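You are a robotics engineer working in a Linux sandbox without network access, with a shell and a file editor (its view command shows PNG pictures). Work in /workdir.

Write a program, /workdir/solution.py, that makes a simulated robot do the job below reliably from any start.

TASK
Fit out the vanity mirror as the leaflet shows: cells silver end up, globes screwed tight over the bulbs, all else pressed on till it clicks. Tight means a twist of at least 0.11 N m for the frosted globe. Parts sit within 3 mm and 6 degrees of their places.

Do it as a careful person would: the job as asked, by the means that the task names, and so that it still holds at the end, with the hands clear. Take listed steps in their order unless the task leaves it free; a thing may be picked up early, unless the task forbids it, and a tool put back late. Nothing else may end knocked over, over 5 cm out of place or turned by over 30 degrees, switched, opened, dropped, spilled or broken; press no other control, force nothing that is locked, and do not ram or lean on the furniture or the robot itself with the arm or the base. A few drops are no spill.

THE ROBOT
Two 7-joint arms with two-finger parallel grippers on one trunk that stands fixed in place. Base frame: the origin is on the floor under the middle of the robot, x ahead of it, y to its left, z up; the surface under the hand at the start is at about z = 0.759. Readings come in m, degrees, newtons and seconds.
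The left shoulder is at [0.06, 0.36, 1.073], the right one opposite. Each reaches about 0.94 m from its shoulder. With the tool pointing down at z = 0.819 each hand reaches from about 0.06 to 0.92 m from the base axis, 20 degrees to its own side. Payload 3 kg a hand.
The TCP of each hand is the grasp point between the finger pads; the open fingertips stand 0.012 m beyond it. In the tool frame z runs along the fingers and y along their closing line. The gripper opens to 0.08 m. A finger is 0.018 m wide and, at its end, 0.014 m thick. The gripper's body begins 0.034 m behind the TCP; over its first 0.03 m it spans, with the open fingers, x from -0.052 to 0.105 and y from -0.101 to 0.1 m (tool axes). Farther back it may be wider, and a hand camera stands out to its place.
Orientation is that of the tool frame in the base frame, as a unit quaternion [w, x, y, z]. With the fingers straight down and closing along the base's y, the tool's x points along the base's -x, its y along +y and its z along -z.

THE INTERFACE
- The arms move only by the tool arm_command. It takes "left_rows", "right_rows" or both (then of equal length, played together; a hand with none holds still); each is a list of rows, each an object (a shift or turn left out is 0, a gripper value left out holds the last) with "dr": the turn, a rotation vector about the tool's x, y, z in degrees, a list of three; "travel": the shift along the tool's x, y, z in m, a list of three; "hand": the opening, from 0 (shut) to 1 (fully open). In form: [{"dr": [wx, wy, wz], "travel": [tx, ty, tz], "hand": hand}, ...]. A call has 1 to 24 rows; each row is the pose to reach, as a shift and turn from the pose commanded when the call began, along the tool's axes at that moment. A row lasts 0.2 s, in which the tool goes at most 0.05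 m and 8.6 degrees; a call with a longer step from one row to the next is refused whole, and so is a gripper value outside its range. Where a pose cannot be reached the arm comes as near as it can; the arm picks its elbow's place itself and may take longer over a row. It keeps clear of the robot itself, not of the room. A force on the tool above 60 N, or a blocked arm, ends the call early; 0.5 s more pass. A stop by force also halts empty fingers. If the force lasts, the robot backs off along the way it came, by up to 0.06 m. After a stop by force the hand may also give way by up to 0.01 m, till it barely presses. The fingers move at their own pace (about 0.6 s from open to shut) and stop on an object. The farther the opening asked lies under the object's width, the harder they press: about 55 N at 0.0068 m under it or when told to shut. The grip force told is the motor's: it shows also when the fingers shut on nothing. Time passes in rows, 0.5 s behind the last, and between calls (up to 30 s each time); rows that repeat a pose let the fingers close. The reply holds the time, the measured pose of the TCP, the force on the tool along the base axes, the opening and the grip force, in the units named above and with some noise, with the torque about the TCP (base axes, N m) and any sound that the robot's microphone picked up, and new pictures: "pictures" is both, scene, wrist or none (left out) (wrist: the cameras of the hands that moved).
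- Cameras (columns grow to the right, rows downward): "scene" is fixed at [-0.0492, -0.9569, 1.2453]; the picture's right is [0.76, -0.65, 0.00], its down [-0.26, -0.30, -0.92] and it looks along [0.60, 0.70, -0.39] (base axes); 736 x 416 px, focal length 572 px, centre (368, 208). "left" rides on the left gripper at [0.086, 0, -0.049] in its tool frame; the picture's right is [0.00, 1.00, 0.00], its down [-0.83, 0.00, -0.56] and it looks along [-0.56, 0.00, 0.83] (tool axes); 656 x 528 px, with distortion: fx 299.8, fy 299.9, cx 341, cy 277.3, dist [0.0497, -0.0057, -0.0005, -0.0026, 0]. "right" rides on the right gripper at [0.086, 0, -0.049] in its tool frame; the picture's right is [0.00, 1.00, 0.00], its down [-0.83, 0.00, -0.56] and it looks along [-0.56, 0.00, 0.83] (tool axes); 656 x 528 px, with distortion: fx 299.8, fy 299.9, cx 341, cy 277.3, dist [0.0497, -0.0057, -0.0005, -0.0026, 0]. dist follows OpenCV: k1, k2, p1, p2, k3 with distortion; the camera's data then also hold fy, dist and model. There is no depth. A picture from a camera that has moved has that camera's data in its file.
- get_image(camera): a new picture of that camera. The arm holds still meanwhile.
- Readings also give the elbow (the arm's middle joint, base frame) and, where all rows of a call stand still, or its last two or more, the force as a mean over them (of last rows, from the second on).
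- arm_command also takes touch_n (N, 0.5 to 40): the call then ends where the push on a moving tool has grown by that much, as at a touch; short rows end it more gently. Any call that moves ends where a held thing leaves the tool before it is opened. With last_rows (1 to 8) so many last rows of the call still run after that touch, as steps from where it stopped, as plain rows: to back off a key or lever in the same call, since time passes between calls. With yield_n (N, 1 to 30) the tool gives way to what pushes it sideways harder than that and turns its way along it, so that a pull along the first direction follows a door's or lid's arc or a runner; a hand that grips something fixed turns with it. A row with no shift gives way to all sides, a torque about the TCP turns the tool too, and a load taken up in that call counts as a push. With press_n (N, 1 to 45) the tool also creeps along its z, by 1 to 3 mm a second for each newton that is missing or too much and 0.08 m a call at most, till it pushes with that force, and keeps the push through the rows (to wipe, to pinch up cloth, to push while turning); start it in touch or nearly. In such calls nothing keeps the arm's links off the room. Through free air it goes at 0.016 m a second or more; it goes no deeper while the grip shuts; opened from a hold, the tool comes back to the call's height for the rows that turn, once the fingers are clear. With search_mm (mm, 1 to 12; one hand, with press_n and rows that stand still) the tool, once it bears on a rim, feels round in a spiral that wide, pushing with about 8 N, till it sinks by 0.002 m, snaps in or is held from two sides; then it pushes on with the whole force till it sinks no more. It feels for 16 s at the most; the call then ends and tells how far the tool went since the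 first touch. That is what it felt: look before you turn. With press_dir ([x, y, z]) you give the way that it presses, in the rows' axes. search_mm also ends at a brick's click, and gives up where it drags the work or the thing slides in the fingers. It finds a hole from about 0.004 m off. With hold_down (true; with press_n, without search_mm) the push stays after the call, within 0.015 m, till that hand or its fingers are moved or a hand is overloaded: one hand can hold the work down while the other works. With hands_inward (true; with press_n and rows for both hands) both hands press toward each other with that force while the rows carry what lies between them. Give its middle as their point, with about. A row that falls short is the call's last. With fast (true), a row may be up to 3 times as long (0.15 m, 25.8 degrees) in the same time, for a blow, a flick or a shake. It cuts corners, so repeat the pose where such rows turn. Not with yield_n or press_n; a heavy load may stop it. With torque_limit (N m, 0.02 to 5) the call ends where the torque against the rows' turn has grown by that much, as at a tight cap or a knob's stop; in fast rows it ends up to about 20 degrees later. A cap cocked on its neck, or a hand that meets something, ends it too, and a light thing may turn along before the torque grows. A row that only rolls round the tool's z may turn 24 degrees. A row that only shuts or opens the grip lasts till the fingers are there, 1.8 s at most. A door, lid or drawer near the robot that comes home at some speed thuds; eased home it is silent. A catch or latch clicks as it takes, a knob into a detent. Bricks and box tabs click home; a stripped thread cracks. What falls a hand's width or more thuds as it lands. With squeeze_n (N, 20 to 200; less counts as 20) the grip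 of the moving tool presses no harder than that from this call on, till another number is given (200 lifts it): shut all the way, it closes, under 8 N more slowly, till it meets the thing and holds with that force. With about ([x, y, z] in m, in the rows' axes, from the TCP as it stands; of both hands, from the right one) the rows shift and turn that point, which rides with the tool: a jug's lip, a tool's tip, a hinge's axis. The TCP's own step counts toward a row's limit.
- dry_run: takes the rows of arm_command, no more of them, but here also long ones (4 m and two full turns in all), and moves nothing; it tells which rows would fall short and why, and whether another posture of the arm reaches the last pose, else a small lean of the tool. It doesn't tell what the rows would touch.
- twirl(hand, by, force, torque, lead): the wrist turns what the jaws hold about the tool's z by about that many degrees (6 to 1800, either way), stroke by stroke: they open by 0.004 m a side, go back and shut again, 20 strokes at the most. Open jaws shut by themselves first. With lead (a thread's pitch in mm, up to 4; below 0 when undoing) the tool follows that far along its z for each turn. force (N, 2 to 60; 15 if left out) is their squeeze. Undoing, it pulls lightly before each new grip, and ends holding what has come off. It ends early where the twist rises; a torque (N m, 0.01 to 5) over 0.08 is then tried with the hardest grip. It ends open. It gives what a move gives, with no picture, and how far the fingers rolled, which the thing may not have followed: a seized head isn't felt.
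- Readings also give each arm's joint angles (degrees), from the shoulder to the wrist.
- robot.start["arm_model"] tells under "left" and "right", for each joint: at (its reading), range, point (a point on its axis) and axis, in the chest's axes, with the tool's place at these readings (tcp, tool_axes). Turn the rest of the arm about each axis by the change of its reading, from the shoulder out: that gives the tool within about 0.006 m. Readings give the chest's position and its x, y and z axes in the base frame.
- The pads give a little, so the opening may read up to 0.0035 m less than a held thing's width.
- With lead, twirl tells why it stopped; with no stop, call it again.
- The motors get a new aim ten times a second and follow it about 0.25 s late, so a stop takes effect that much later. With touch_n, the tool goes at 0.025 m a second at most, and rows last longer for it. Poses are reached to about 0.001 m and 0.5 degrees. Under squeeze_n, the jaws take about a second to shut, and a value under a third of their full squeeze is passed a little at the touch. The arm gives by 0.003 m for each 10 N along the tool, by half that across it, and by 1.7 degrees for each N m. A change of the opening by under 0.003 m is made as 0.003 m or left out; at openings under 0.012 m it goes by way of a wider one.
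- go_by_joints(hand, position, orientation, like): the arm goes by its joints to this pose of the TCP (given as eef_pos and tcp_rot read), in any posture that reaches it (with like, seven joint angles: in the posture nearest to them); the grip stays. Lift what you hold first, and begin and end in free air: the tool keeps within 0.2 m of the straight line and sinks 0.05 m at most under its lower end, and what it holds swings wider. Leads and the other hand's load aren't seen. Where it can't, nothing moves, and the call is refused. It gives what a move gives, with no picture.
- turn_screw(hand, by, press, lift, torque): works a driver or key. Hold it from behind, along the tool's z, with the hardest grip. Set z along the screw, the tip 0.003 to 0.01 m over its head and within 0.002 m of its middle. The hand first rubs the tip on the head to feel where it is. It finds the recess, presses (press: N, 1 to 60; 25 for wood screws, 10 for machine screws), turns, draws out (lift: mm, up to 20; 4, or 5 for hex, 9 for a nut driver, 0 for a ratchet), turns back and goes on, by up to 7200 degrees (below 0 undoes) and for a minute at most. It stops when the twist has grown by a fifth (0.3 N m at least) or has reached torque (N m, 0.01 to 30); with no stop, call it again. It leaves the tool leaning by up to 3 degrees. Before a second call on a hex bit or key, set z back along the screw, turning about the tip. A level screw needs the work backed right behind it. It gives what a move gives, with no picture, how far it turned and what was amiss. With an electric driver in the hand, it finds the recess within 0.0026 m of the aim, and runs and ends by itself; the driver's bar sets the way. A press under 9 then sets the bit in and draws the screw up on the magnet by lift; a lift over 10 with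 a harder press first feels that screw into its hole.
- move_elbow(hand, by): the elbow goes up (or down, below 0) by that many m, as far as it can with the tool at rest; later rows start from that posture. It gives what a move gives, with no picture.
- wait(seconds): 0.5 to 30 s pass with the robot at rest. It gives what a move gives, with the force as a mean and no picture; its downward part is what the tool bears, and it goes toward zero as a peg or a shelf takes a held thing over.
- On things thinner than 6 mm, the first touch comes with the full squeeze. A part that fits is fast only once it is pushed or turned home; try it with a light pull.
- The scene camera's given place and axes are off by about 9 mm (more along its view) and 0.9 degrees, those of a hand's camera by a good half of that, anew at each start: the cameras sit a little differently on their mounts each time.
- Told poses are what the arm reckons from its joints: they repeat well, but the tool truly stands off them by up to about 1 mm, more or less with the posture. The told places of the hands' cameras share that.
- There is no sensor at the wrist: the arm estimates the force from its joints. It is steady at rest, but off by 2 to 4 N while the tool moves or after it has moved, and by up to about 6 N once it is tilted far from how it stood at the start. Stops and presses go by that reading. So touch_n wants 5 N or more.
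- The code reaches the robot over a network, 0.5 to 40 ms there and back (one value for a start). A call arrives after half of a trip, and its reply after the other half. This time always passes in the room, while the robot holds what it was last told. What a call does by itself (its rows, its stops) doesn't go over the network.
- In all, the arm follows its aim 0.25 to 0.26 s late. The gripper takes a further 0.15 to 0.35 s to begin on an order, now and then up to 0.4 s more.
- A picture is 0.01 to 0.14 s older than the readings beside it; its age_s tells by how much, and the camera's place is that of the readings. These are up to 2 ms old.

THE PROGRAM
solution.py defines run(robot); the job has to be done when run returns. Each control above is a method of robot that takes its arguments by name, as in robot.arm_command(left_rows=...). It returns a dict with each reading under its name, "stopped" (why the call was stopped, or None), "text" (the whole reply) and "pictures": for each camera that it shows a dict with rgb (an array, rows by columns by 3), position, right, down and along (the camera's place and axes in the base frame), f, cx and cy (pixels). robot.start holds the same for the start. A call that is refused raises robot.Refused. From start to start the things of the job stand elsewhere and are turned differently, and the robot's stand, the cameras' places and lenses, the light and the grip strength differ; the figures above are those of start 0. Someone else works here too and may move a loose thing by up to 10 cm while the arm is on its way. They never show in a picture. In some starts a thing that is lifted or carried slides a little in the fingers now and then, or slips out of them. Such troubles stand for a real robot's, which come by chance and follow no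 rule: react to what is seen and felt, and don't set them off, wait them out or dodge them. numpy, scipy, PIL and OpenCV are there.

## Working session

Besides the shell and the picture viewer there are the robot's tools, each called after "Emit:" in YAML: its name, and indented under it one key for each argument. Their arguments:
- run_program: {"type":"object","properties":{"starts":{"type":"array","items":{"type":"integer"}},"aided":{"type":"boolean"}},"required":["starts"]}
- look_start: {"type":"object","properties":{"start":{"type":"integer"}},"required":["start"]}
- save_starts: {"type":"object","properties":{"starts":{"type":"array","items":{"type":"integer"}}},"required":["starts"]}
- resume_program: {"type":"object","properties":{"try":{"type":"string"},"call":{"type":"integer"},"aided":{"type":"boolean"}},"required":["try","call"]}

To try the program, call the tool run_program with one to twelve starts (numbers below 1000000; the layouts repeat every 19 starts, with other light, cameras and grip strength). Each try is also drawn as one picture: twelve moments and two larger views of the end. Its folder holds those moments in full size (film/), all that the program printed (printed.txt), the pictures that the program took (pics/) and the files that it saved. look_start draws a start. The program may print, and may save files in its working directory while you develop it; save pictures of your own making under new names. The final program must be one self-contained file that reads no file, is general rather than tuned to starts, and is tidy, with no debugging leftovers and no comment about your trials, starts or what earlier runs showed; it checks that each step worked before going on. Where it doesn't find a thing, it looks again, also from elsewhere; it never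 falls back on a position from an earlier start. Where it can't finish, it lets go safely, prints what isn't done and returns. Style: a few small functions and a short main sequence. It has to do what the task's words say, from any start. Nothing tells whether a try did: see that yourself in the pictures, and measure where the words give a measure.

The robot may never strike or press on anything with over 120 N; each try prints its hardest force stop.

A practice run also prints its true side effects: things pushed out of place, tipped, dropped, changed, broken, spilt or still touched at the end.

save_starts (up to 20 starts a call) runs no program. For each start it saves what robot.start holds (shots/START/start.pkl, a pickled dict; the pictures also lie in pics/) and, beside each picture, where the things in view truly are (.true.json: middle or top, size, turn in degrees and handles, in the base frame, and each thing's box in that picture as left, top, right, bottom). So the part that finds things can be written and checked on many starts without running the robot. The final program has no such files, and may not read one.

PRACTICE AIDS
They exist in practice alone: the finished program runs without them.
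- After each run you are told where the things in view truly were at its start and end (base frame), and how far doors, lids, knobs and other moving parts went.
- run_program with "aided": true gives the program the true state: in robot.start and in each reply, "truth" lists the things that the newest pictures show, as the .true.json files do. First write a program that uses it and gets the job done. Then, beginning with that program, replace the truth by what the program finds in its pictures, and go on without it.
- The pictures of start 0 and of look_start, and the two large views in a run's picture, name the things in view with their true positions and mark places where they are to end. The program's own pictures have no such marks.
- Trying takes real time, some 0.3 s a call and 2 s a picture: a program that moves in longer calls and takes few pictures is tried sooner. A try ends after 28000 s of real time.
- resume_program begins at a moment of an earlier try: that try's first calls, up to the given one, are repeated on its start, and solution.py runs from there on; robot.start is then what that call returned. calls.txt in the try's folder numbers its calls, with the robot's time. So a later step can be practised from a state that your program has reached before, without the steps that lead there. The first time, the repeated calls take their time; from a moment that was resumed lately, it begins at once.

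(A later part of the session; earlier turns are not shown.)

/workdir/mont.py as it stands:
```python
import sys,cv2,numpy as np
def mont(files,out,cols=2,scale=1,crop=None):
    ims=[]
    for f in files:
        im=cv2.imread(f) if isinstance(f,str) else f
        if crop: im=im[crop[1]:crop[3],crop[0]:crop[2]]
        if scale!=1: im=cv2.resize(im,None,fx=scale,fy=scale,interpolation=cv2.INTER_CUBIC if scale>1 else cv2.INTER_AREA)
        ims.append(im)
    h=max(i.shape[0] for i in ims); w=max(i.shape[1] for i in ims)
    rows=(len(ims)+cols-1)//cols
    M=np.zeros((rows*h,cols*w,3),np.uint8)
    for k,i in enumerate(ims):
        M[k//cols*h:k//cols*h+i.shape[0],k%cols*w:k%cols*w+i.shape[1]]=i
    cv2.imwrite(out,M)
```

```bash
cd /workdir && sed -n 1080,1600p solution.py
```

```text
def travel(arm, table, pose):
    """Draws the hand up along its axis and takes it, pointing down, to the same height over the pose."""
    start, end = raised(arm.pose, table.top + LEVEL), raised(pose, table.top + LEVEL)
    first, last = (arm.drawn_in(table.off_leaflet(each) * [1, 1, 1, 1, 0, 0]) for each in (start, end))
    arm.move(start)
    arm.move(first, gently=not arm.resting)
    arm.move(last)
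    arm.move(end, gently=end[2] < OVER_ALL)


def park(arm, table):
    if not arm.resting:
        travel(arm, table, arm.rest)
        arm.go_to_rest()


def in_hand(arm, part):
    return Part(part.kind, (part.centre - arm.tcp) @ arm.axes, arm.axes.T @ part.axes)


def carried(arm):
    part = arm.hold.part
    return Part(part.kind, arm.tcp + arm.axes @ part.centre, arm.axes @ part.axes)


def shut_on(arm, part, grasp, floor, squeeze):
    """Shuts the fingers, which centre the part and turn it square to them."""
    arm.grip(0, squeeze)
    width, least = arm.opening / MM, min(grasp[6], 2 * part.kind.radius) - 5.5
    if not least < width < grasp[6] + 2.5:
        arm.grip((grasp[6] + grasp[7]) * MM)
        raise Trouble(f'the fingers did not shut on the {part.kind.name}')
    held = in_hand(arm, part)
    axis = held.axes[:, 0 if part.kind.length else 2]
    square = np.round(axis * [0, 1, 0]) if abs(axis[1]) > 0.7 else axis * [1, 0, 1]
    held.centre[1], held.axes = 0.0, Rotation.align_vectors(square, axis)[0].as_matrix() @ held.axes
    arm.hold = Hold(held, np.r_[0, 0, arm.tcp[2] - floor, grasp[3:]], width)


def check_hold(arm):
    if arm.opening / MM < arm.hold.width - 4 and arm.opening < 8 * MM:
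        name, arm.hold = arm.hold.part.kind.name, None
        raise Trouble(f'the {name} slipped out of the fingers')


def come_down_on(arm, table, part, grasp):
    """Takes the open hand to a part, as a closer look shows it. Returns that part; None if it lies otherwise."""
    park(arm.partner, table)
    if arm.twisted:
        park(arm, table)
    arm.grip((grasp[6] + grasp[7]) * MM)
    table.tried.append(grasp[:6])
    travel(arm, table, grasp[:6])
    views = [arm.look()]
    arm.move(backed(grasp, 0.045), gently=True)
    seen = table.find_again(part, views + [arm.look()])
    if seen is None or seen.merit < 0.35:
        raise Trouble(f'the {part.kind.name} is not where it was seen')
    axis = 0 if part.kind.length else 2
    shift, turn = seen.centre - part.centre, wrapped(heading(seen.axes[:, axis]) - heading(part.axes[:, axis]))
    turn = wrapped(turn, 180) if part.kind.length else turn * (not part.upright)
    table.loose[table.loose.index(part)] = seen
    if np.linalg.norm(shift) > 3 * MM or abs(turn) > 10 or seen.upright != part.upright:
        table.tried.pop()
        return None
    pose = np.r_[seen.centre + turned(turn) @ (grasp[:3] - part.centre), grasp[3] + turn, grasp[4:6]]
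    arm.move(backed(pose, 0.034), gently=True)
    short = arm.feel(pose)
    if short > 3 * MM:
        raise Trouble(f'the hand met something on its way to the {part.kind.name}')
    return seen


def lift(arm, table, part, grasp, squeeze):
    shut_on(arm, part, grasp, table.floor(part.centre), squeeze)
    table.loose.remove(part)
    arm.move(shifted(arm.pose, 0.014 * UP))
    check_hold(arm)
    table.tried.pop()


def let_go(arm, table, spare):
    """Opens the fingers by some millimetres and draws the hand up."""
    arm.grip((arm.hold.grasp[6] + spare) * MM)
    arm.hold = None
    arm.move(raised(arm.pose, table.top + LEVEL))


def ready_grasps(part):
    """The grasps from which a part can go on to its place."""
    return standing_grasps(part) if part.upright else giving_grasps(part)


def free_spots(table, radius):
    """Spots on the trays' floors and on the frame's glass, with how many millimetres are free round a part there."""
    on_tray = lattice(np.arange(-70, 71, 7), np.arange(-105, 106, 7), [0]).reshape(-1, 3) * MM
    on_glass = lattice(np.arange(-30, 31, 10), [-50, -35, -20], [0]).reshape(-1, 3) * MM
    spots = np.vstack([*(placed(tray, on_tray) for tray in table.trays), placed(table.frame, on_glass)])
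    spots[:, 2], obstacles = table.floor(spots), table.obstacles()
    free = [np.linalg.norm((obstacles[obstacles[:, 2] > spot[2] + 4 * MM] - spot)[:, :2], axis=1).min()
            for spot in spots]
    return spots, np.array(free) / MM - radius


def plan_put_down(arm, table, taker, keep_off=None):
    """The pose in which to set the held part down, so that the taker has a good grasp on it there."""
    part, grasp = arm.hold.part, arm.hold.grasp
    spots, free = free_spots(table, np.linalg.norm((carried(arm).skin - carried(arm).centre)[:, :2], axis=1).max() / MM)
    worth = np.minimum(free, 20) / 5 - 2 * np.linalg.norm(spots - arm.tcp, axis=1)
    worth -= 2.5 * (spots[:, 2] > table.top + 0.01) + 4 * ~arm.within_stretch(np.c_[spots, 0 * spots])
    worth -= 8 * ~taker.within_stretch(np.c_[spots + 0.1 * UP, 0 * spots])
    usable = (free > 4) & (keep_off is None or np.linalg.norm(spots - keep_off, axis=1) > 0.13)
    angles, plans = np.array([[yaw, grasp[4], 0] for yaw in range(0, 360, 20)]), []
    while usable.any() and sum(plan[0] > 5 for plan in plans) < 20 and len(plans) < 200:
        spot = spots[usable][worth[usable].argmax()]
        merit, usable = worth[usable].max(), usable & (np.linalg.norm(spots - spot, axis=1) > 0.015)
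        tcps = spot + grasp[2] * UP - attitude(angles) @ part.centre * [1, 1, 0]
        for row in ranked(arm, np.c_[tcps, angles, np.tile([grasp[6], max(grasp[7], 8), 0], (len(angles), 1))], table):
            there = Part(part.kind, row[:3] + attitude(row[3:6]) @ part.centre, attitude(row[3:6]) @ part.axes, 1.0)
            after = ranked(taker, ready_grasps(there), table)[:, 8].max(initial=-10)
            plans.append((row[8] + after + merit, row, there))
    if not plans:
        raise Trouble(f'there is no free spot for the {part.kind.name}')
    return max(plans, key=lambda plan: plan[0])[1:]


def put_down(arm, table, taker, keep_off=None):
    row, there = plan_put_down(arm, table, taker, keep_off)
    over = shifted(row[:6], 0.02 * UP)
    travel(arm, table, over)
    arm.move(over, gently=True)
    check_hold(arm)
    if arm.feel(row[:6]) > 9 * MM:
        table.tried.append(row[:6])
        raise Trouble(f'the {there.kind.name} met something on its way down')
    table.loose.append(there)
    let_go(arm, table, row[7])


def hand_over(giver, table):
    """One hand holds a part up aslant by its foot, and the other takes it along its axis."""
    taker, kind = giver.partner, giver.hold.part.kind
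    travel(giver, table, np.r_[table.spot(-10, -150)[:3] + 0.14 * UP, 90, -45, 0])
    check_hold(giver)
    part, views = carried(giver), []
    grasp = np.r_[part.at(kind.hold + TIP), -90, -45, 0, 2 * kind.radius, 12, 0]
    taker.grip(0.03)
    for turn in (40, -40, 0):
        axes = attitude(grasp[3:6]) @ turned(turn)
        pose = np.r_[backed(grasp, 0.05)[:3], angles_of(axes)]
        taker.move(*[backed(grasp, 0.15)][len(views):], pose)
        views.append(taker.look())
    part = refine(part, views, [3, 3, 3, 3, 3, 0], (10, 7, 4, 3, 2, 2), part.axes)
    if part.merit < 0.35:
        raise Trouble(f'the {kind.name} does not show in the other hand')
    lean = Rotation.align_vectors(-part.axes[:, 2], taker.axes[:, 2])[0].as_matrix()
    grasp[:6] = np.r_[part.at(kind.hold + TIP), angles_of(lean @ taker.axes)]
    taker.move(backed(grasp, 0.02))
    if taker.feel(grasp[:6]) > 2 * MM:
        raise Trouble('the hands met')
    shut_on(taker, part, np.r_[grasp[:4], 0, 0, grasp[6:]], taker.tcp[2] - (kind.hold + TIP) * MM, 200)
    giver.grip(0.03)
    giver.hold = None
    giver.move(backed(giver.pose, 0.06))
    park(giver, table)
    check_hold(taker)


def drag(arm, table, part, grasp, judge):
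    """Presses lightly on a lying part that no grasp fits, and draws it to the spot that the judge likes best."""
    obstacles, plans = table.obstacles([part]), []
    fence = obstacles[obstacles[:, 2] > part.centre[2] - 2 * MM]
    spine = np.array([part.at(along) for along in np.linspace(5, part.kind.height - 5, 5)])

    def gap(shift):
        return np.linalg.norm((fence - (spine + shift)[:, None])[..., :2], axis=2).min() / MM - part.kind.radius

    def free(shift):
        hand = ranked(arm, shifted(np.r_[arm.pose, grasp[6:]], shift + MM * UP)[None], table, [part])
        inside = table.margin(part.centre + shift) > min(table.margin(part.centre), 0) - MM
        return len(hand) and inside and gap(shift) > min(gap(0), 2) - 0.7

    for way in turned(heading(part.axes[:, 2]) + np.arange(0, 360, 22.5))[:, :, 0]:
        for shift in list(itertools.takewhile(free, np.arange(5, 35, 5)[:, None] * way * MM))[::-3]:
            worth = judge(Part(part.kind, part.centre + 0.8 * shift, part.axes, 1.0))
            plans.append((worth + min(gap(shift), 20) / 20 + 10 * np.linalg.norm(shift), shift))
    if not plans:
        raise Trouble(f'the {part.kind.name} is hemmed in')
    shift, start = max(plans, key=lambda plan: plan[0])[1], shifted(arm.pose, -3 * MM * UP)
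    arm.follow(start, shifted(start, shift), shifted(start, shift + 8 * MM * UP), step=3 * MM)
    table.drags += 1
    park(arm, table)


# ---------------------------------------------------------------- fitting

@dataclass(frozen=True)
class Place:
    """Where a part belongs, with the heights of its foot by the frame."""
    kind: Kind
    spot: tuple
    entry: float  # where it can first strike something
    inside: float  # under this it is past every rim
    foot: float  # where it ends

    def seated(self, frame):
        return Part(self.kind, placed(frame, np.r_[self.spot, self.foot + self.kind.height / 2] * MM), turned(frame[3]))


PLACES = ([Place(CELL, spot, 7, 2, -29) for spot in CELL_HOLES]
          + [Place(COVER, HOLDER, 21, 4.5, 0.5), Place(MIRROR, STUD, -5, -7, -10), Place(KNOB, SHAFT, 1, -3.5, -9)]
          + [Place(BULB, spot, 1, -4, -9.5) for spot in SOCKETS]
          + [Place(GLOBE, spot, 22, -2.6, -7.3) for spot in SOCKETS])
SPIRAL = ([(0, 0)] + [(1.2, angle) for angle in (180, 0, 120, 300, 240, 60)]
          + [(2.4, angle) for angle in range(0, 360, 40)])
PUSH_IN_GRIP, PUSH_ON_TOP = 20, 50
SNUG, TIGHT, STROKE = 0.08, 0.23, 80


def fitting_pose(arm, table, place, yaw, foot):
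    """The pose that stands the held part upright over its place, with its foot at a height."""
    part, axes = arm.hold.part, attitude([yaw, 0, 0])
    axes = Rotation.align_vectors(UP, axes @ part.axes[:, 2])[0].as_matrix() @ axes
    if part.kind.length:
        axes = turned(wrapped(table.frame[3] - heading(axes @ part.axes[:, 0]), 180)) @ axes
    return np.r_[placed(table.frame, np.r_[place.spot, foot] * MM) - axes @ part.at(0), angles_of(axes)]


def foot_height(arm, table):
    return (carried(arm).at(0)[2] - table.frame[2]) / MM


def choose_yaw(arm, table, place):
    """The turn of the hand that leaves it most room at the place, and for a globe through a whole stroke."""
    poses = np.array([fitting_pose(arm, table, place, yaw, place.foot) for yaw in range(0, 360, 10)])
    rows = np.c_[poses, np.tile([arm.hold.grasp[6], 14, 0], (len(poses), 1))]
    others, centre = table.obstacles(), place.seated(table.frame).centre
    others = others[np.linalg.norm((others - centre)[:, :2], axis=1) > (arm.hold.grasp[6] / 2 + 1) * MM]
    inward = np.cos(np.radians(poses[:, 3] - heading(table.spot(0, -40)[:3] - poses[:, :3])))
    worth = np.minimum(room(arm, rows, others), 5) - 99 * ~arm.reaches(poses)
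    if place.kind is GLOBE:
        worth = ndimage.minimum_filter1d(worth, STROKE // 10 + 3, mode='wrap')
    worth = np.roll(worth + 0.5 * inward - 2 * (arm.wrist_turn(poses) / 150) ** 2, STROKE // 20 * (place.kind is GLOBE))
    return poses[worth.argmax(), 3]


def look_in_hand(arm, view):
    """Updates the hold by a picture, where the part has slid in the fingers."""
    check_hold(arm)
    part = carried(arm)
    guesses = [Part(part.kind, part.centre - slide * MM * UP, part.axes) for slide in (0, 3, 6, 9)]
    seen = max((refine(guess, [view], [1, 0.2, 2, 0.5, 3, 0], (8, 5, 3, 2, 2), arm.axes) for guess in guesses),
               key=lambda seen: seen.merit)
    if seen.merit < 0.35:
        raise Trouble(f'the {part.kind.name} does not show in the fingers')
    leans = seen.axes[:, 2] @ part.axes[:, 2] < np.cos(np.radians(3))
    if leans or np.linalg.norm(seen.centre - part.centre) > 1.7 * MM:
        arm.hold.part = in_hand(arm, seen)


def aim(arm, table, place):
    """Brings the held part over its place, by two looks at the frame; returns the hand's turn."""
    yaw = choose_yaw(arm, table, place)
    travel(arm, table, fitting_pose(arm, table, place, yaw, place.entry))
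    views = [arm.look()]
    table.follow_frame(views)
    look_in_hand(arm, views[0])
    arm.move(fitting_pose(arm, table, place, yaw, max(place.entry + 12, 30)))
    views.append(arm.look())
    table.follow_frame(views)
    look_in_hand(arm, views[1])
    return yaw


def lower(arm, table, place, yaw):
    """Lowers the held part into its place; where it lands on a rim, it tries beside. Returns the idle force."""
    height = place.entry
    for radius, angle in SPIRAL:
        aside = turned(yaw + angle)[:, 0] * radius * MM
        arm.move(shifted(fitting_pose(arm, table, place, yaw, height + 3), aside))
        idle = arm.read('contact_force')
        arm.feel(shifted(fitting_pose(arm, table, place, yaw, place.foot - 3), aside))
        height = foot_height(arm, table)
        if height < place.inside:
            return idle
        arm.move(backed(arm.pose, 7.5 * MM))
    raise Trouble(f'the {place.kind.name} does not go into its place')


def press(arm, idle, hardest, clicks):
    """Pushes down step by step, giving way to the sides, until there is a new click; then eases off."""
    aimed, stopped = arm.tcp, None
    for _ in range(40):
        push = arm.read('contact_force') - idle
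        if arm.clicks > clicks or stopped or push[2] > hardest:
            break
        step = (push * [0.12, 0.12, 0] - 1.5 * UP) * MM
        stopped, aimed = arm.command([{'travel': (step @ arm.axes).tolist()}])['stopped'], aimed + step
    if not stopped:
        arm.command([{'travel': ((arm.tcp - aimed) @ arm.axes).tolist()}])


def tighten(arm):
    """Turns on with the hardest grip, pressing so that the frame stays put, till two more tries gain nothing."""
    gains = []
    for _ in range(6):
        arm.grip(0)
        before = arm.pose[3]
        if not arm.command([{'dr': [0, 0, angle]} for angle in range(18)], torque_limit=TIGHT, press_n=15)['stopped']:
            arm.command([{}] * 10, press_n=1)
        gains.append(before - arm.pose[3])
        arm.grip((arm.hold.grasp[6] + 8) * MM)
        if len(gains) > 2 and sum(gains[-2:]) < 5:
            return True
    return False


def screw(arm):
    """Turns a globe, stroke by stroke, until it is tight; one that binds at once is taken off again."""
    start = arm.pose
    for stroke in range(16):
        snug = 'rose to the torque' in arm.twirl(STROKE, SNUG)
        back = shifted(start, -0.3 * MM * min(stroke + 1, 6) * UP)
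        if snug and stroke < 2:
            arm.move(back - [0, 0, 0, STROKE, 0, 0])
            arm.twirl(-3 * STROKE, 2 * TIGHT)
            raise Trouble('the globe binds on its thread')
        arm.move(back)
        if snug and tighten(arm):
            return
        arm.move(back)
    raise Trouble('the globe does not get tight')


def sits(arm, table, place):
    """Whether a picture from one of three sides shows a part all the way down in its place."""
    for turn in (0, 50, 50):
        arm.move(arm.pose - [0, 0, 0, turn * np.sign(arm.wrist_turn(arm.pose) + 25), 0, 0])
        views = [arm.look()]
        table.follow_frame(views)
        seated = place.seated(table.frame)
        seen = refine(seated, views, [0.4, 0.4, 3, 0, 0, 0], (8, 5, 3, 2, 2))
        if seen.merit > 0.3 and np.linalg.norm(seen.centre - seated.centre) < 3 * MM:
            return True
    return False


def press_on_top(arm, table, place):
    """Pushes a part home with the shut fingertips, harder than their grip would hold it."""
    top = np.r_[place.seated(table.frame).at(place.kind.height + TIP), arm.pose[3], 0, 0]
    arm.grip(0)
    arm.move(backed(top, 0.025))
    idle = arm.read('contact_force')
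    if arm.feel(backed(top, -4 * MM)) > 2 * MM:
        press(arm, idle, PUSH_ON_TOP, arm.clicks)
    arm.move(raised(arm.pose, table.top + LEVEL))


def pull_lightly(arm, table, hold, pose):
    """Takes hold of a part in its place again, and tries whether it is fast."""
    arm.grip((hold.grasp[6] + 14) * MM)
    arm.move(backed(pose, 0.05))
    arm.feel(pose)
    arm.grip(0)
    arm.hold = hold
    if arm.feel(backed(arm.pose, 0.012)) < 4 * MM:
        raise Trouble(f'the {hold.part.kind.name} did not go home')
    let_go(arm, table, 14)


def fit_part(arm, table, place):
    """Puts the held part in its place, makes it fast, lets go and checks it."""
    def home():
        return (arm.clicks > clicks or place.kind in (CELL, GLOBE)) and sits(arm, table, place)

    clicks = arm.clicks
    idle = lower(arm, table, place, aim(arm, table, place))
    if place.kind is GLOBE:
        screw(arm)
    else:
        press(arm, idle, PUSH_IN_GRIP, clicks)
    hold, pose = arm.hold, arm.pose
    let_go(arm, table, 14)
    if not home():
        if place.kind is not GLOBE:
            press_on_top(arm, table, place)
        if not home():
            pull_lightly(arm, table, hold, pose)
    table.fitted.append(place)


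# ---------------------------------------------------------------- the job

ATTEMPTS = 10


@dataclass
class Move:
    """A way to take hold of a part, and what for: to 'fit' it, to 'carry' it to a better spot or to 'drag' it free."""
    worth: float
    purpose: str
    arm: Arm
    part: Part
    grasp: np.ndarray
    keep_off: np.ndarray = None


def taker_of(arms, part):
    return arms[0] if part.upright else arms[1]


def best(moves):
    return max(filter(None, moves), key=lambda move: move.worth, default=None)


def best_move(arms, table, part, without=()):
    """The best way to take hold of a part, supposing that some others were gone."""
    move, doubt = None, 20 * max(0.55 - part.merit, 0)
    tray_risk = (2 + table.drags) * (table.floor(part.centre) > table.top)
    ways = [('fit', 3, ready_grasps, [taker_of(arms, part)]), ('carry', 0, moving_grasps, arms),
            ('drag', -7.5 - tray_risk, dragging_grasps, [] if part.upright else arms)]
    for purpose, bonus, grasps, hands in ways:
        if move is None or move.worth < 5 + bonus - doubt:
            move = best([move] + [Move(grasp[8] + bonus - doubt, purpose, arm, part, grasp)
                                  for arm in hands for grasp in ranked(arm, grasps(part), table, [part, *without])[:1]])
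    return move


def next_move(arms, table, kind):
    """The best move on a part of a kind, or on a neighbour that is in its way."""
    parts = table.of_kind(kind)
    move = best(best_move(arms, table, part) for part in parts)
    for part, other in itertools.product(parts, table.loose):
        if (move is None or move.worth < 1.5) and 0 < np.linalg.norm(other.centre - part.centre) < 0.1:
            first, then = best_move(arms, table, other), best_move(arms, table, part, [other])
            if first and then and first.purpose != 'drag':
                worth = min(first.worth, then.worth) - 2
                move = best([move, Move(worth, 'carry', first.arm, other, first.grasp, part.centre)])
    if move is None:
        table.leeway += bool(parts)
        raise Trouble(f'no {kind.name} can be taken' if parts else f'no {kind.name} shows')
    return move


def fetch(arms, table, kind):
    """Gets a part of a kind into the left hand, top first."""
    for _ in range(10):
        move = next_move(arms, table, kind)
        arm, part = move.arm, come_down_on(move.arm, table, move.part, move.grasp)
        if part and move.purpose == 'drag':
            drag(arm, table, part, move.grasp,
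                 lambda there: getattr(best_move(arms, table, there, [part]), 'worth', -20))
            look_again(arms, table, 0)
        elif part and move.purpose == 'carry':
            lift(arm, table, part, move.grasp, 200 if part.upright else 20)
            put_down(arm, table, taker_of(arms, part), move.keep_off)
        elif part:
            lift(arm, table, part, move.grasp, 200)
            return hand_over(arm, table) if arm is arms[1] else None
    raise Trouble(f'no {kind.name} comes to hand')


def clear_hands(arms, table):
    """Draws the hands back, sets down what they hold and takes them out of the way."""
    for arm, attempt in itertools.product(sorted(arms, key=lambda arm: arm.hold is not None), range(4)):
        try:
            if arm.tcp[2] < table.top + 0.2:
                arm.follow(backed(arm.pose, 0.06), step=0.01)
            if attempt > 1 and not arm.resting:
                arm.swing_to(arm.drawn_in(np.r_[table.spot(0, 100 * arm.sign - 120)[:2], OVER_ALL, 0, 0, 0])[:3])
            if arm.hold:
                check_hold(arm)
                put_down(arm, table, taker_of(arms, arm.hold.rested))
            park(arm, table)
        except Trouble as trouble:
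            print(trouble)


def fit_next(arms, table):
    """Fits the next part of the leaflet's order; after a trouble it looks at everything again and tries anew."""
    place, table.leeway = PLACES[len(table.fitted)], 0
    for attempt in range(ATTEMPTS):
        try:
            if attempt:
                look_again(arms, table, TOUR_TURNS[attempt % 3 - 1])
            fetch(arms, table, place.kind)
            return fit_part(arms[0], table, place)
        except Trouble as trouble:
            print(trouble)
            clear_hands(arms, table)
    raise Trouble(f'a {place.kind.name} could not be fitted')


def make_arms(robot):
    readings = dict(robot.start)
    left, right = Arm(robot, 'left', readings), Arm(robot, 'right', readings)
    left.partner, right.partner = right, left
    return left, right


def run(robot):
    arms, done = make_arms(robot), 0
    try:
        table = get_bearings(arms)
        for done in range(len(PLACES)):
            fit_next(arms, table)
        clear_hands(arms, table)
        print('the mirror is fitted out')
    except Trouble as trouble:
        print(f'{trouble}; not fitted:', ', '.join(place.kind.name for place in PLACES[done:]))
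```

View /workdir/runs/045_start87/film.png

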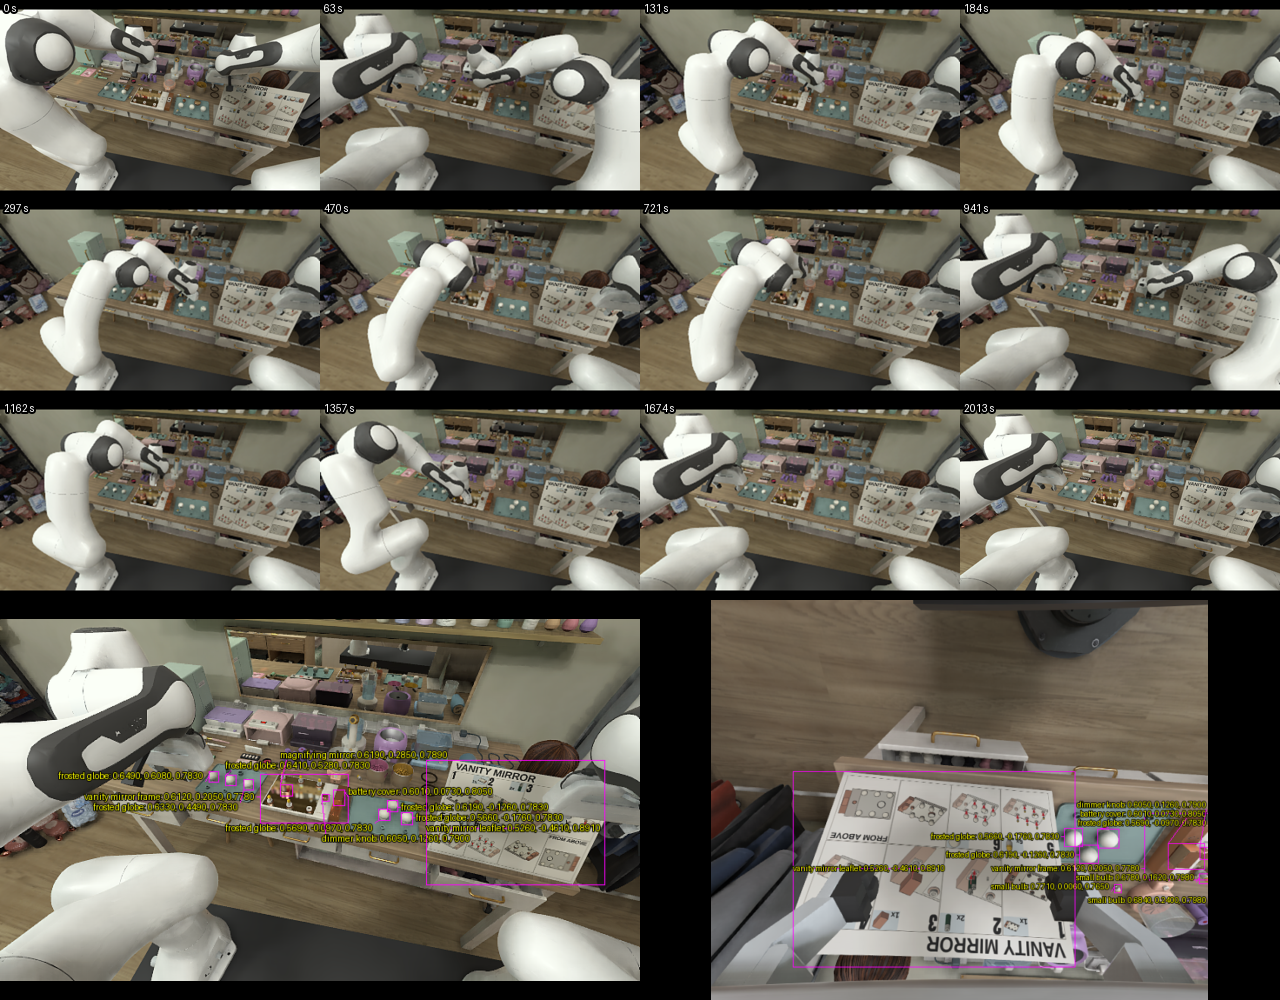

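```bash
cd /workdir && cat dev/off.py && cat dev/u42.py && cat mk.py && cat dev/x_look.py && ls runs/045_start87/pics | wc -l && ls runs/045_start87/pics | tail -30
```

```text
DEBUG=True; ODD=[]
import glob,pickle,sys,time,os
sys.path.insert(0,'/workdir')
exec(''.join(open(f).read() for f in sorted(glob.glob('/workdir/src/*.py'))))
from mont import mont
np.set_printoptions(precision=2,suppress=True,linewidth=200)
SETS={int(f.split('start')[1].split('/')[0]):f for f in sorted(glob.glob('/workdir/runs/01[1-4]_start*/shots.pkl'))}
def load(s,cal=True):
    sh=pickle.load(open(SETS[s],'rb')); cams={'left':Camera(),'right':Camera()}
    vs=[View(cams[p['side']],p,p['p'],p['R'],p['w']) for p in sh]
    for v in vs: v.tag,v.side,v.truth=v.picture['tag'],v.picture['side'],v.picture['truth'] or []
    fr=None
    if cal:
        c=pickle.load(open('/workdir/dev/cal/%d.pkl'%s,'rb')); fr=c['frame']
        for k in cams: cams[k].offset=c[k]
    return vs,cams,fr
def truth(vs):
    T={}
    for v in vs:
        for t in v.truth:
            k=[k for k in T if k[0]==t['name'] and np.linalg.norm(np.array(k[1])-t['centre'])<0.006]
            if not k: T[(t['name'],tuple(t['centre']))]=t
    return list(T.values())
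def draw(view,pts,scale=2,im=None,col=(0,255,0)):
    if im is None: im=cv2.resize(view.picture['rgb'][...,::-1],None,fx=scale,fy=scale,interpolation=cv2.INTER_CUBIC)
    for u in (view.project(pts[:,:3])+.5)*scale-.5:
        if np.isfinite(u).all() and abs(u).max()<1e4: cv2.circle(im,(int(round(u[0])),int(round(u[1]))),1,col,-1)
    return im
def crop(view,pt,half,size=240,pts=None):
    u=view.project(np.array(pt)); h=half/np.linalg.norm(pt-view.eye)*330; k=size/2/h
    M=np.array([[k,0,size/2-k*u[0]],[0,k,size/2-k*u[1]]]); im=cv2.warpAffine(view.picture['rgb'][...,::-1],M,(size,size),flags=cv2.INTER_CUBIC)
    if pts is not None:
        for q in view.project(pts[:,:3])*k+M[:,2]:
            if np.isfinite(q).all(): cv2.circle(im,(int(round(q[0])),int(round(q[1]))),1,(255,0,255),-1)
    return im
NAMES={'cell':CELL,'cover':COVER,'magni':MIRROR,'knob':KNOB,'bulb':BULB,'globe':GLOBE}
def kind_of(t):
    k=[k for n,k in NAMES.items() if n in t['name']]; return k[0] if k else None
_load=load
def load(s,cal=True):
    vs,cams,fr=_load(s,cal)
    if cal:
        band = placed(fr, lattice(np.arange(-80, 81, 10), [-145, -105], [-10]).reshape(-1, 3) * MM)
        for k,c in cams.items(): c.white=np.median(np.vstack([pick_pixels(v.rgb,v.project(band))[v.shows(v.project(band))] for v in vs if v.side==k and v.tag=='cal']),0)
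    return vs,cams,fr
def ray(v,uv):
    p=v.picture; K=np.array([[p['f'],0,p['cx']],[0,p['fy'],p['cy']],[0,0,1]])
    n=cv2.undistortPoints(np.array(uv,float).reshape(-1,1,2),K,np.array(p['dist'])).ravel()
    return v.told@Rotation.from_rotvec(v.camera.offset[3:]).as_matrix()@np.r_[n,1]
def onz(v,uv,z):
    d=ray(v,uv); return v.eye+d*(z-v.eye[2])/d[2]
def table(s):
    f,tr,lf,cl,lo=pickle.load(open('/workdir/dev/cal/t%d.pkl'%s,'rb')); K={k.name:k for k in KINDS+[JAR,POT]}
    tb=Table(f); tb.trays,tb.leaflet=tr,lf; tb.clutter=[Part(K[n],c,a) for n,c,a in cl]; tb.loose=[Part(K[n],c,a) for n,c,a in lo]; return tb
KBY={k.name:k for k in KINDS+[JAR,POT]}
def restore(st):
    t=Table(st['frame']); t.trays,t.leaflet=st['trays'],st['leaflet']; t.top=st['trays'][0][2]
    t.clutter,t.loose=([Part(KBY[n],c,a,m) for n,c,a,m in st[k]] for k in ('clutter','loose')); t.fitted=PLACES[:st.get('fitted',0)]; t.tried=list(st.get('tried',[])); return t
class Run:
    def __init__(s,name):
        s.dir='/workdir/runs/'+name; L=pickle.load(open(s.dir+'/log.pkl','rb')); s.states=L['states']; s.looks={l['n']:l for l in L['looks']}
        s.cams=dict(zip(('left','right'),[Camera(*c) for c in s.states[0][2]['cams']])) if s.states else {'left':Camera(),'right':Camera()}
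    def file(s,n):
        F=sorted([f for f in glob.glob(s.dir+'/pics/*.png') if 'scene' not in f],key=lambda f:int(os.path.basename(f).split('_')[0]))
        return F[-len(s.looks):][list(s.looks).index(n)]
    def table(s,n): return restore(([x for x in s.states if x[0]<=n] or s.states[:1])[-1][2])
    def view(s,n):
        l=s.looks[n]; pic=dict(l['pic'],rgb=cv2.imread(s.file(n))[...,::-1].copy())
        v=View(s.cams[l['side']],pic,l['p'],l['R'],l['w']); v.n=n; v.log=l
        v.held=l['hold'] and Part(KBY[l['hold'][0]],l['p']+l['R']@l['hold'][1],l['R']@l['hold'][2]); return v
import json
IN_TOOL=np.array([[0,1,0],[-0.8269,0,-0.5624],[-0.5624,0,0.8269]]).T
class Raw:
    """pictures of a run without a dev log"""
    def __init__(s,name):
        s.dir='/workdir/runs/'+name; s.cams={'left':Camera(),'right':Camera()}
        s.files={int(os.path.basename(f).split('_')[0]):f for f in glob.glob(s.dir+'/pics/*.png') if '/000_' not in f}; s.ns=sorted(s.files)
        s.q=Run(name) if os.path.exists(s.dir+'/log.pkl') else None
    def side(s,n): return 'left' if 'left' in os.path.basename(s.files[n]) else 'right'
    def view(s,n,w=0.0799):
        f=s.files[n]; p={k:(np.array(x) if isinstance(x,list) else x) for k,x in json.load(open(f[:-3]+'json')).items()}
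        p['rgb']=cv2.imread(f)[...,::-1].copy(); told=np.stack([p['right'],p['down'],p['along']],1); R=Rotation.from_matrix(told@IN_TOOL.T).as_matrix()
        v=View(s.cams[s.side(n)],p,p['position']-R@np.array({'left':[85.6,0.1,-47.4],'right':[86.7,0.1,-49.0]}[s.side(n)])*MM,R,w); v.n=n
        if s.q: l=list(s.q.looks.values())[s.ns.index(n)]; v.tcp,v.axes,v.opening=l['p'],l['R'],l['w']
        return v
    def calibrate(s):
        c=s.dir+'/rawcal.pkl'
        i=[s.side(n) for n in s.ns].index('right'); L,Rr=s.ns[i-10:i],s.ns[i:i+8]; s.survey=L[5:]+Rr[4:]
        if not os.path.exists(c):
            v=s.view(s.ns[i-11]); fr=find_frame(v,np.array([v.tcp[0]+0.08,v.tcp[1],0.793,0]),0.18,24)[0][:4]
            fr=calibrate([s.view(n,0.0799 if k<2 else 0.04) for k,n in enumerate(L[:5])],fr)
            calibrate([s.view(n,0.0799 if k<2 else 0.04) for k,n in enumerate(Rr[:4])],fr)
            pickle.dump((fr,{k:(x.offset,x.white) for k,x in s.cams.items()}),open(c,'wb'))
        fr,cs=pickle.load(open(c,'rb'))
        for k,(o,w) in cs.items(): s.cams[k].offset,s.cams[k].white=o,w
        return fr
def show(t): print('LOOSE',[(p.kind.name[:3],round(float(p.merit),2),*(local(t.frame,p.centre)[:2]*1e3).round().astype(int).tolist()) for p in t.loose])
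class Rb: start={}
exec(open('/workdir/dev/off.py').read())
np.set_printoptions(precision=1)
arms=make_arms(Rb); r=Raw('040_start70'); fr=r.calibrate(); t=Table(fr); K=[1e3,1e3,1e3,1]
print({k:c.offset*1e3 for k,c in r.cams.items()})
vs=[r.view(n) for n in r.survey]; t.find_surroundings(vs); t.find_parts(vs); show(t)
t.fitted=PLACES[:10]
for n0 in (840,869,897):
    i=r.ns.index(n0); vs=[r.view(n) for n in r.ns[i:i+9]]
    t.follow_frame(nearest(vs,t.frame,3)); t.find_surroundings(vs); t.find_parts(vs); show(t)
    print(t.frame*K,t.trays[0]*K,t.leaflet*K,t.top,[(local(t.frame,c.centre)/MM) for c in t.clutter])
    for b in t.of_kind(BULB):
        m=best_move(arms,t,b); print(local(t.trays[0],b.centre)/MM,heading(b.axes[:,2]), m and (m.worth,m.purpose,m.arm.side,m.grasp[3:]))
"""mk.py [try:call] [key=value ...] [extra.py] -> dev build of solution.py ; mk.py final -> tidy build"""
import sys,glob,pickle,base64,re
src=''.join(open(f).read() for f in sorted(glob.glob('/workdir/src/*.py')))
if sys.argv[1:]==['final']:
    out=''.join(l for l in src.splitlines(True) if 'if DEBUG' not in l)
else:
    opt,state,extra={},None,''
    for a in sys.argv[1:]:
        if ':' in a:
            t,n=a.split(':'); n=int(n); opt['n0']=n
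            try: S=pickle.load(open(f'/workdir/runs/{t}/log.pkl','rb'))['states']; st=[s for s in S if s[0]<=n][-1][2]
            except FileNotFoundError: st=pickle.load(open(f'/workdir/runs/{t}/state.pkl','rb'))
            state=base64.b64encode(pickle.dumps(st)).decode()
        elif '=' in a: k,v=a.split('='); opt[k]=eval(v)
        else: extra+=open(a).read()
    out=src+f'\nOPT={opt!r}\nSTATE={state!r}\n'+open('/workdir/dev/tail.py').read()+extra
compile(out,'solution.py','exec'); open('/workdir/solution.py','w').write(out); print('built',len(out.splitlines()),'lines')

def job(arms,table):
    look_again(arms,table,0); compare(); mark('looked')
422
949_right.json
949_right.png
955_left.json
955_left.png
957_left.json
957_left.png
960_left.json
960_left.png
962_left.json
962_left.png
964_left.json
964_left.png
971_right.json
971_right.png
973_right.json
973_right.png
976_right.json
976_right.png
978_right.json
978_right.png
984_left.json
984_left.png
986_left.json
986_left.png
993_left.json
993_left.png
995_left.json
995_left.png
998_left.json
998_left.png
```

```bash
cd /workdir; cat dev/ed.py; ls dev | head -150 | tr '\n' ' '
```

```text
def sub(f,a,b):
    f='/workdir/'+f; s=open(f).read(); assert s.count(a)==1,(f,a,s.count(a)); open(f,'w').write(s.replace(a,b))
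def between(f,a,b,new):
    f='/workdir/'+f; s=open(f).read(); i=s.index(a); j=s.index(b,i+1) if b else len(s); open(f,'w').write(s[:i]+new+s[j:])
base0.py base1.py cal e1.py e2.py e3.py e4.py e5.py e6.py e7.py ed.py final_a.py final_b.py g0.py g1.py geo.py k1.py k2.py k3.py kin.py lay.py lint.py m0.pkl m1.pkl m1.py m2.py m3.py off.py src_v6 src_v7 t1.py t2.py t3.py t4.py t5.py t6.py t7.py t8.py t9.py tail.py u1.py u10.py u11.py u12.py u13.py u14.py u15.py u16.py u17.py u18.py u2.py u3.py u30.py u31.py u32.py u33.py u34.py u35.py u36.py u4.py u40.py u41.py u42.py u43.py u44.py u45.py u46.py u47.py u48.py u49.py u5.py u50.py u51.py u52.py u53.py u54.py u6.py u7.py u8.py u9.py w1.py w2.py w3.py w4.py w5.py w6.py w7.py x1.py x2.py x20.py x21.py x22.py x23.py x24.py x25.py x_drag.py x_look.py x_pinch.py 
```

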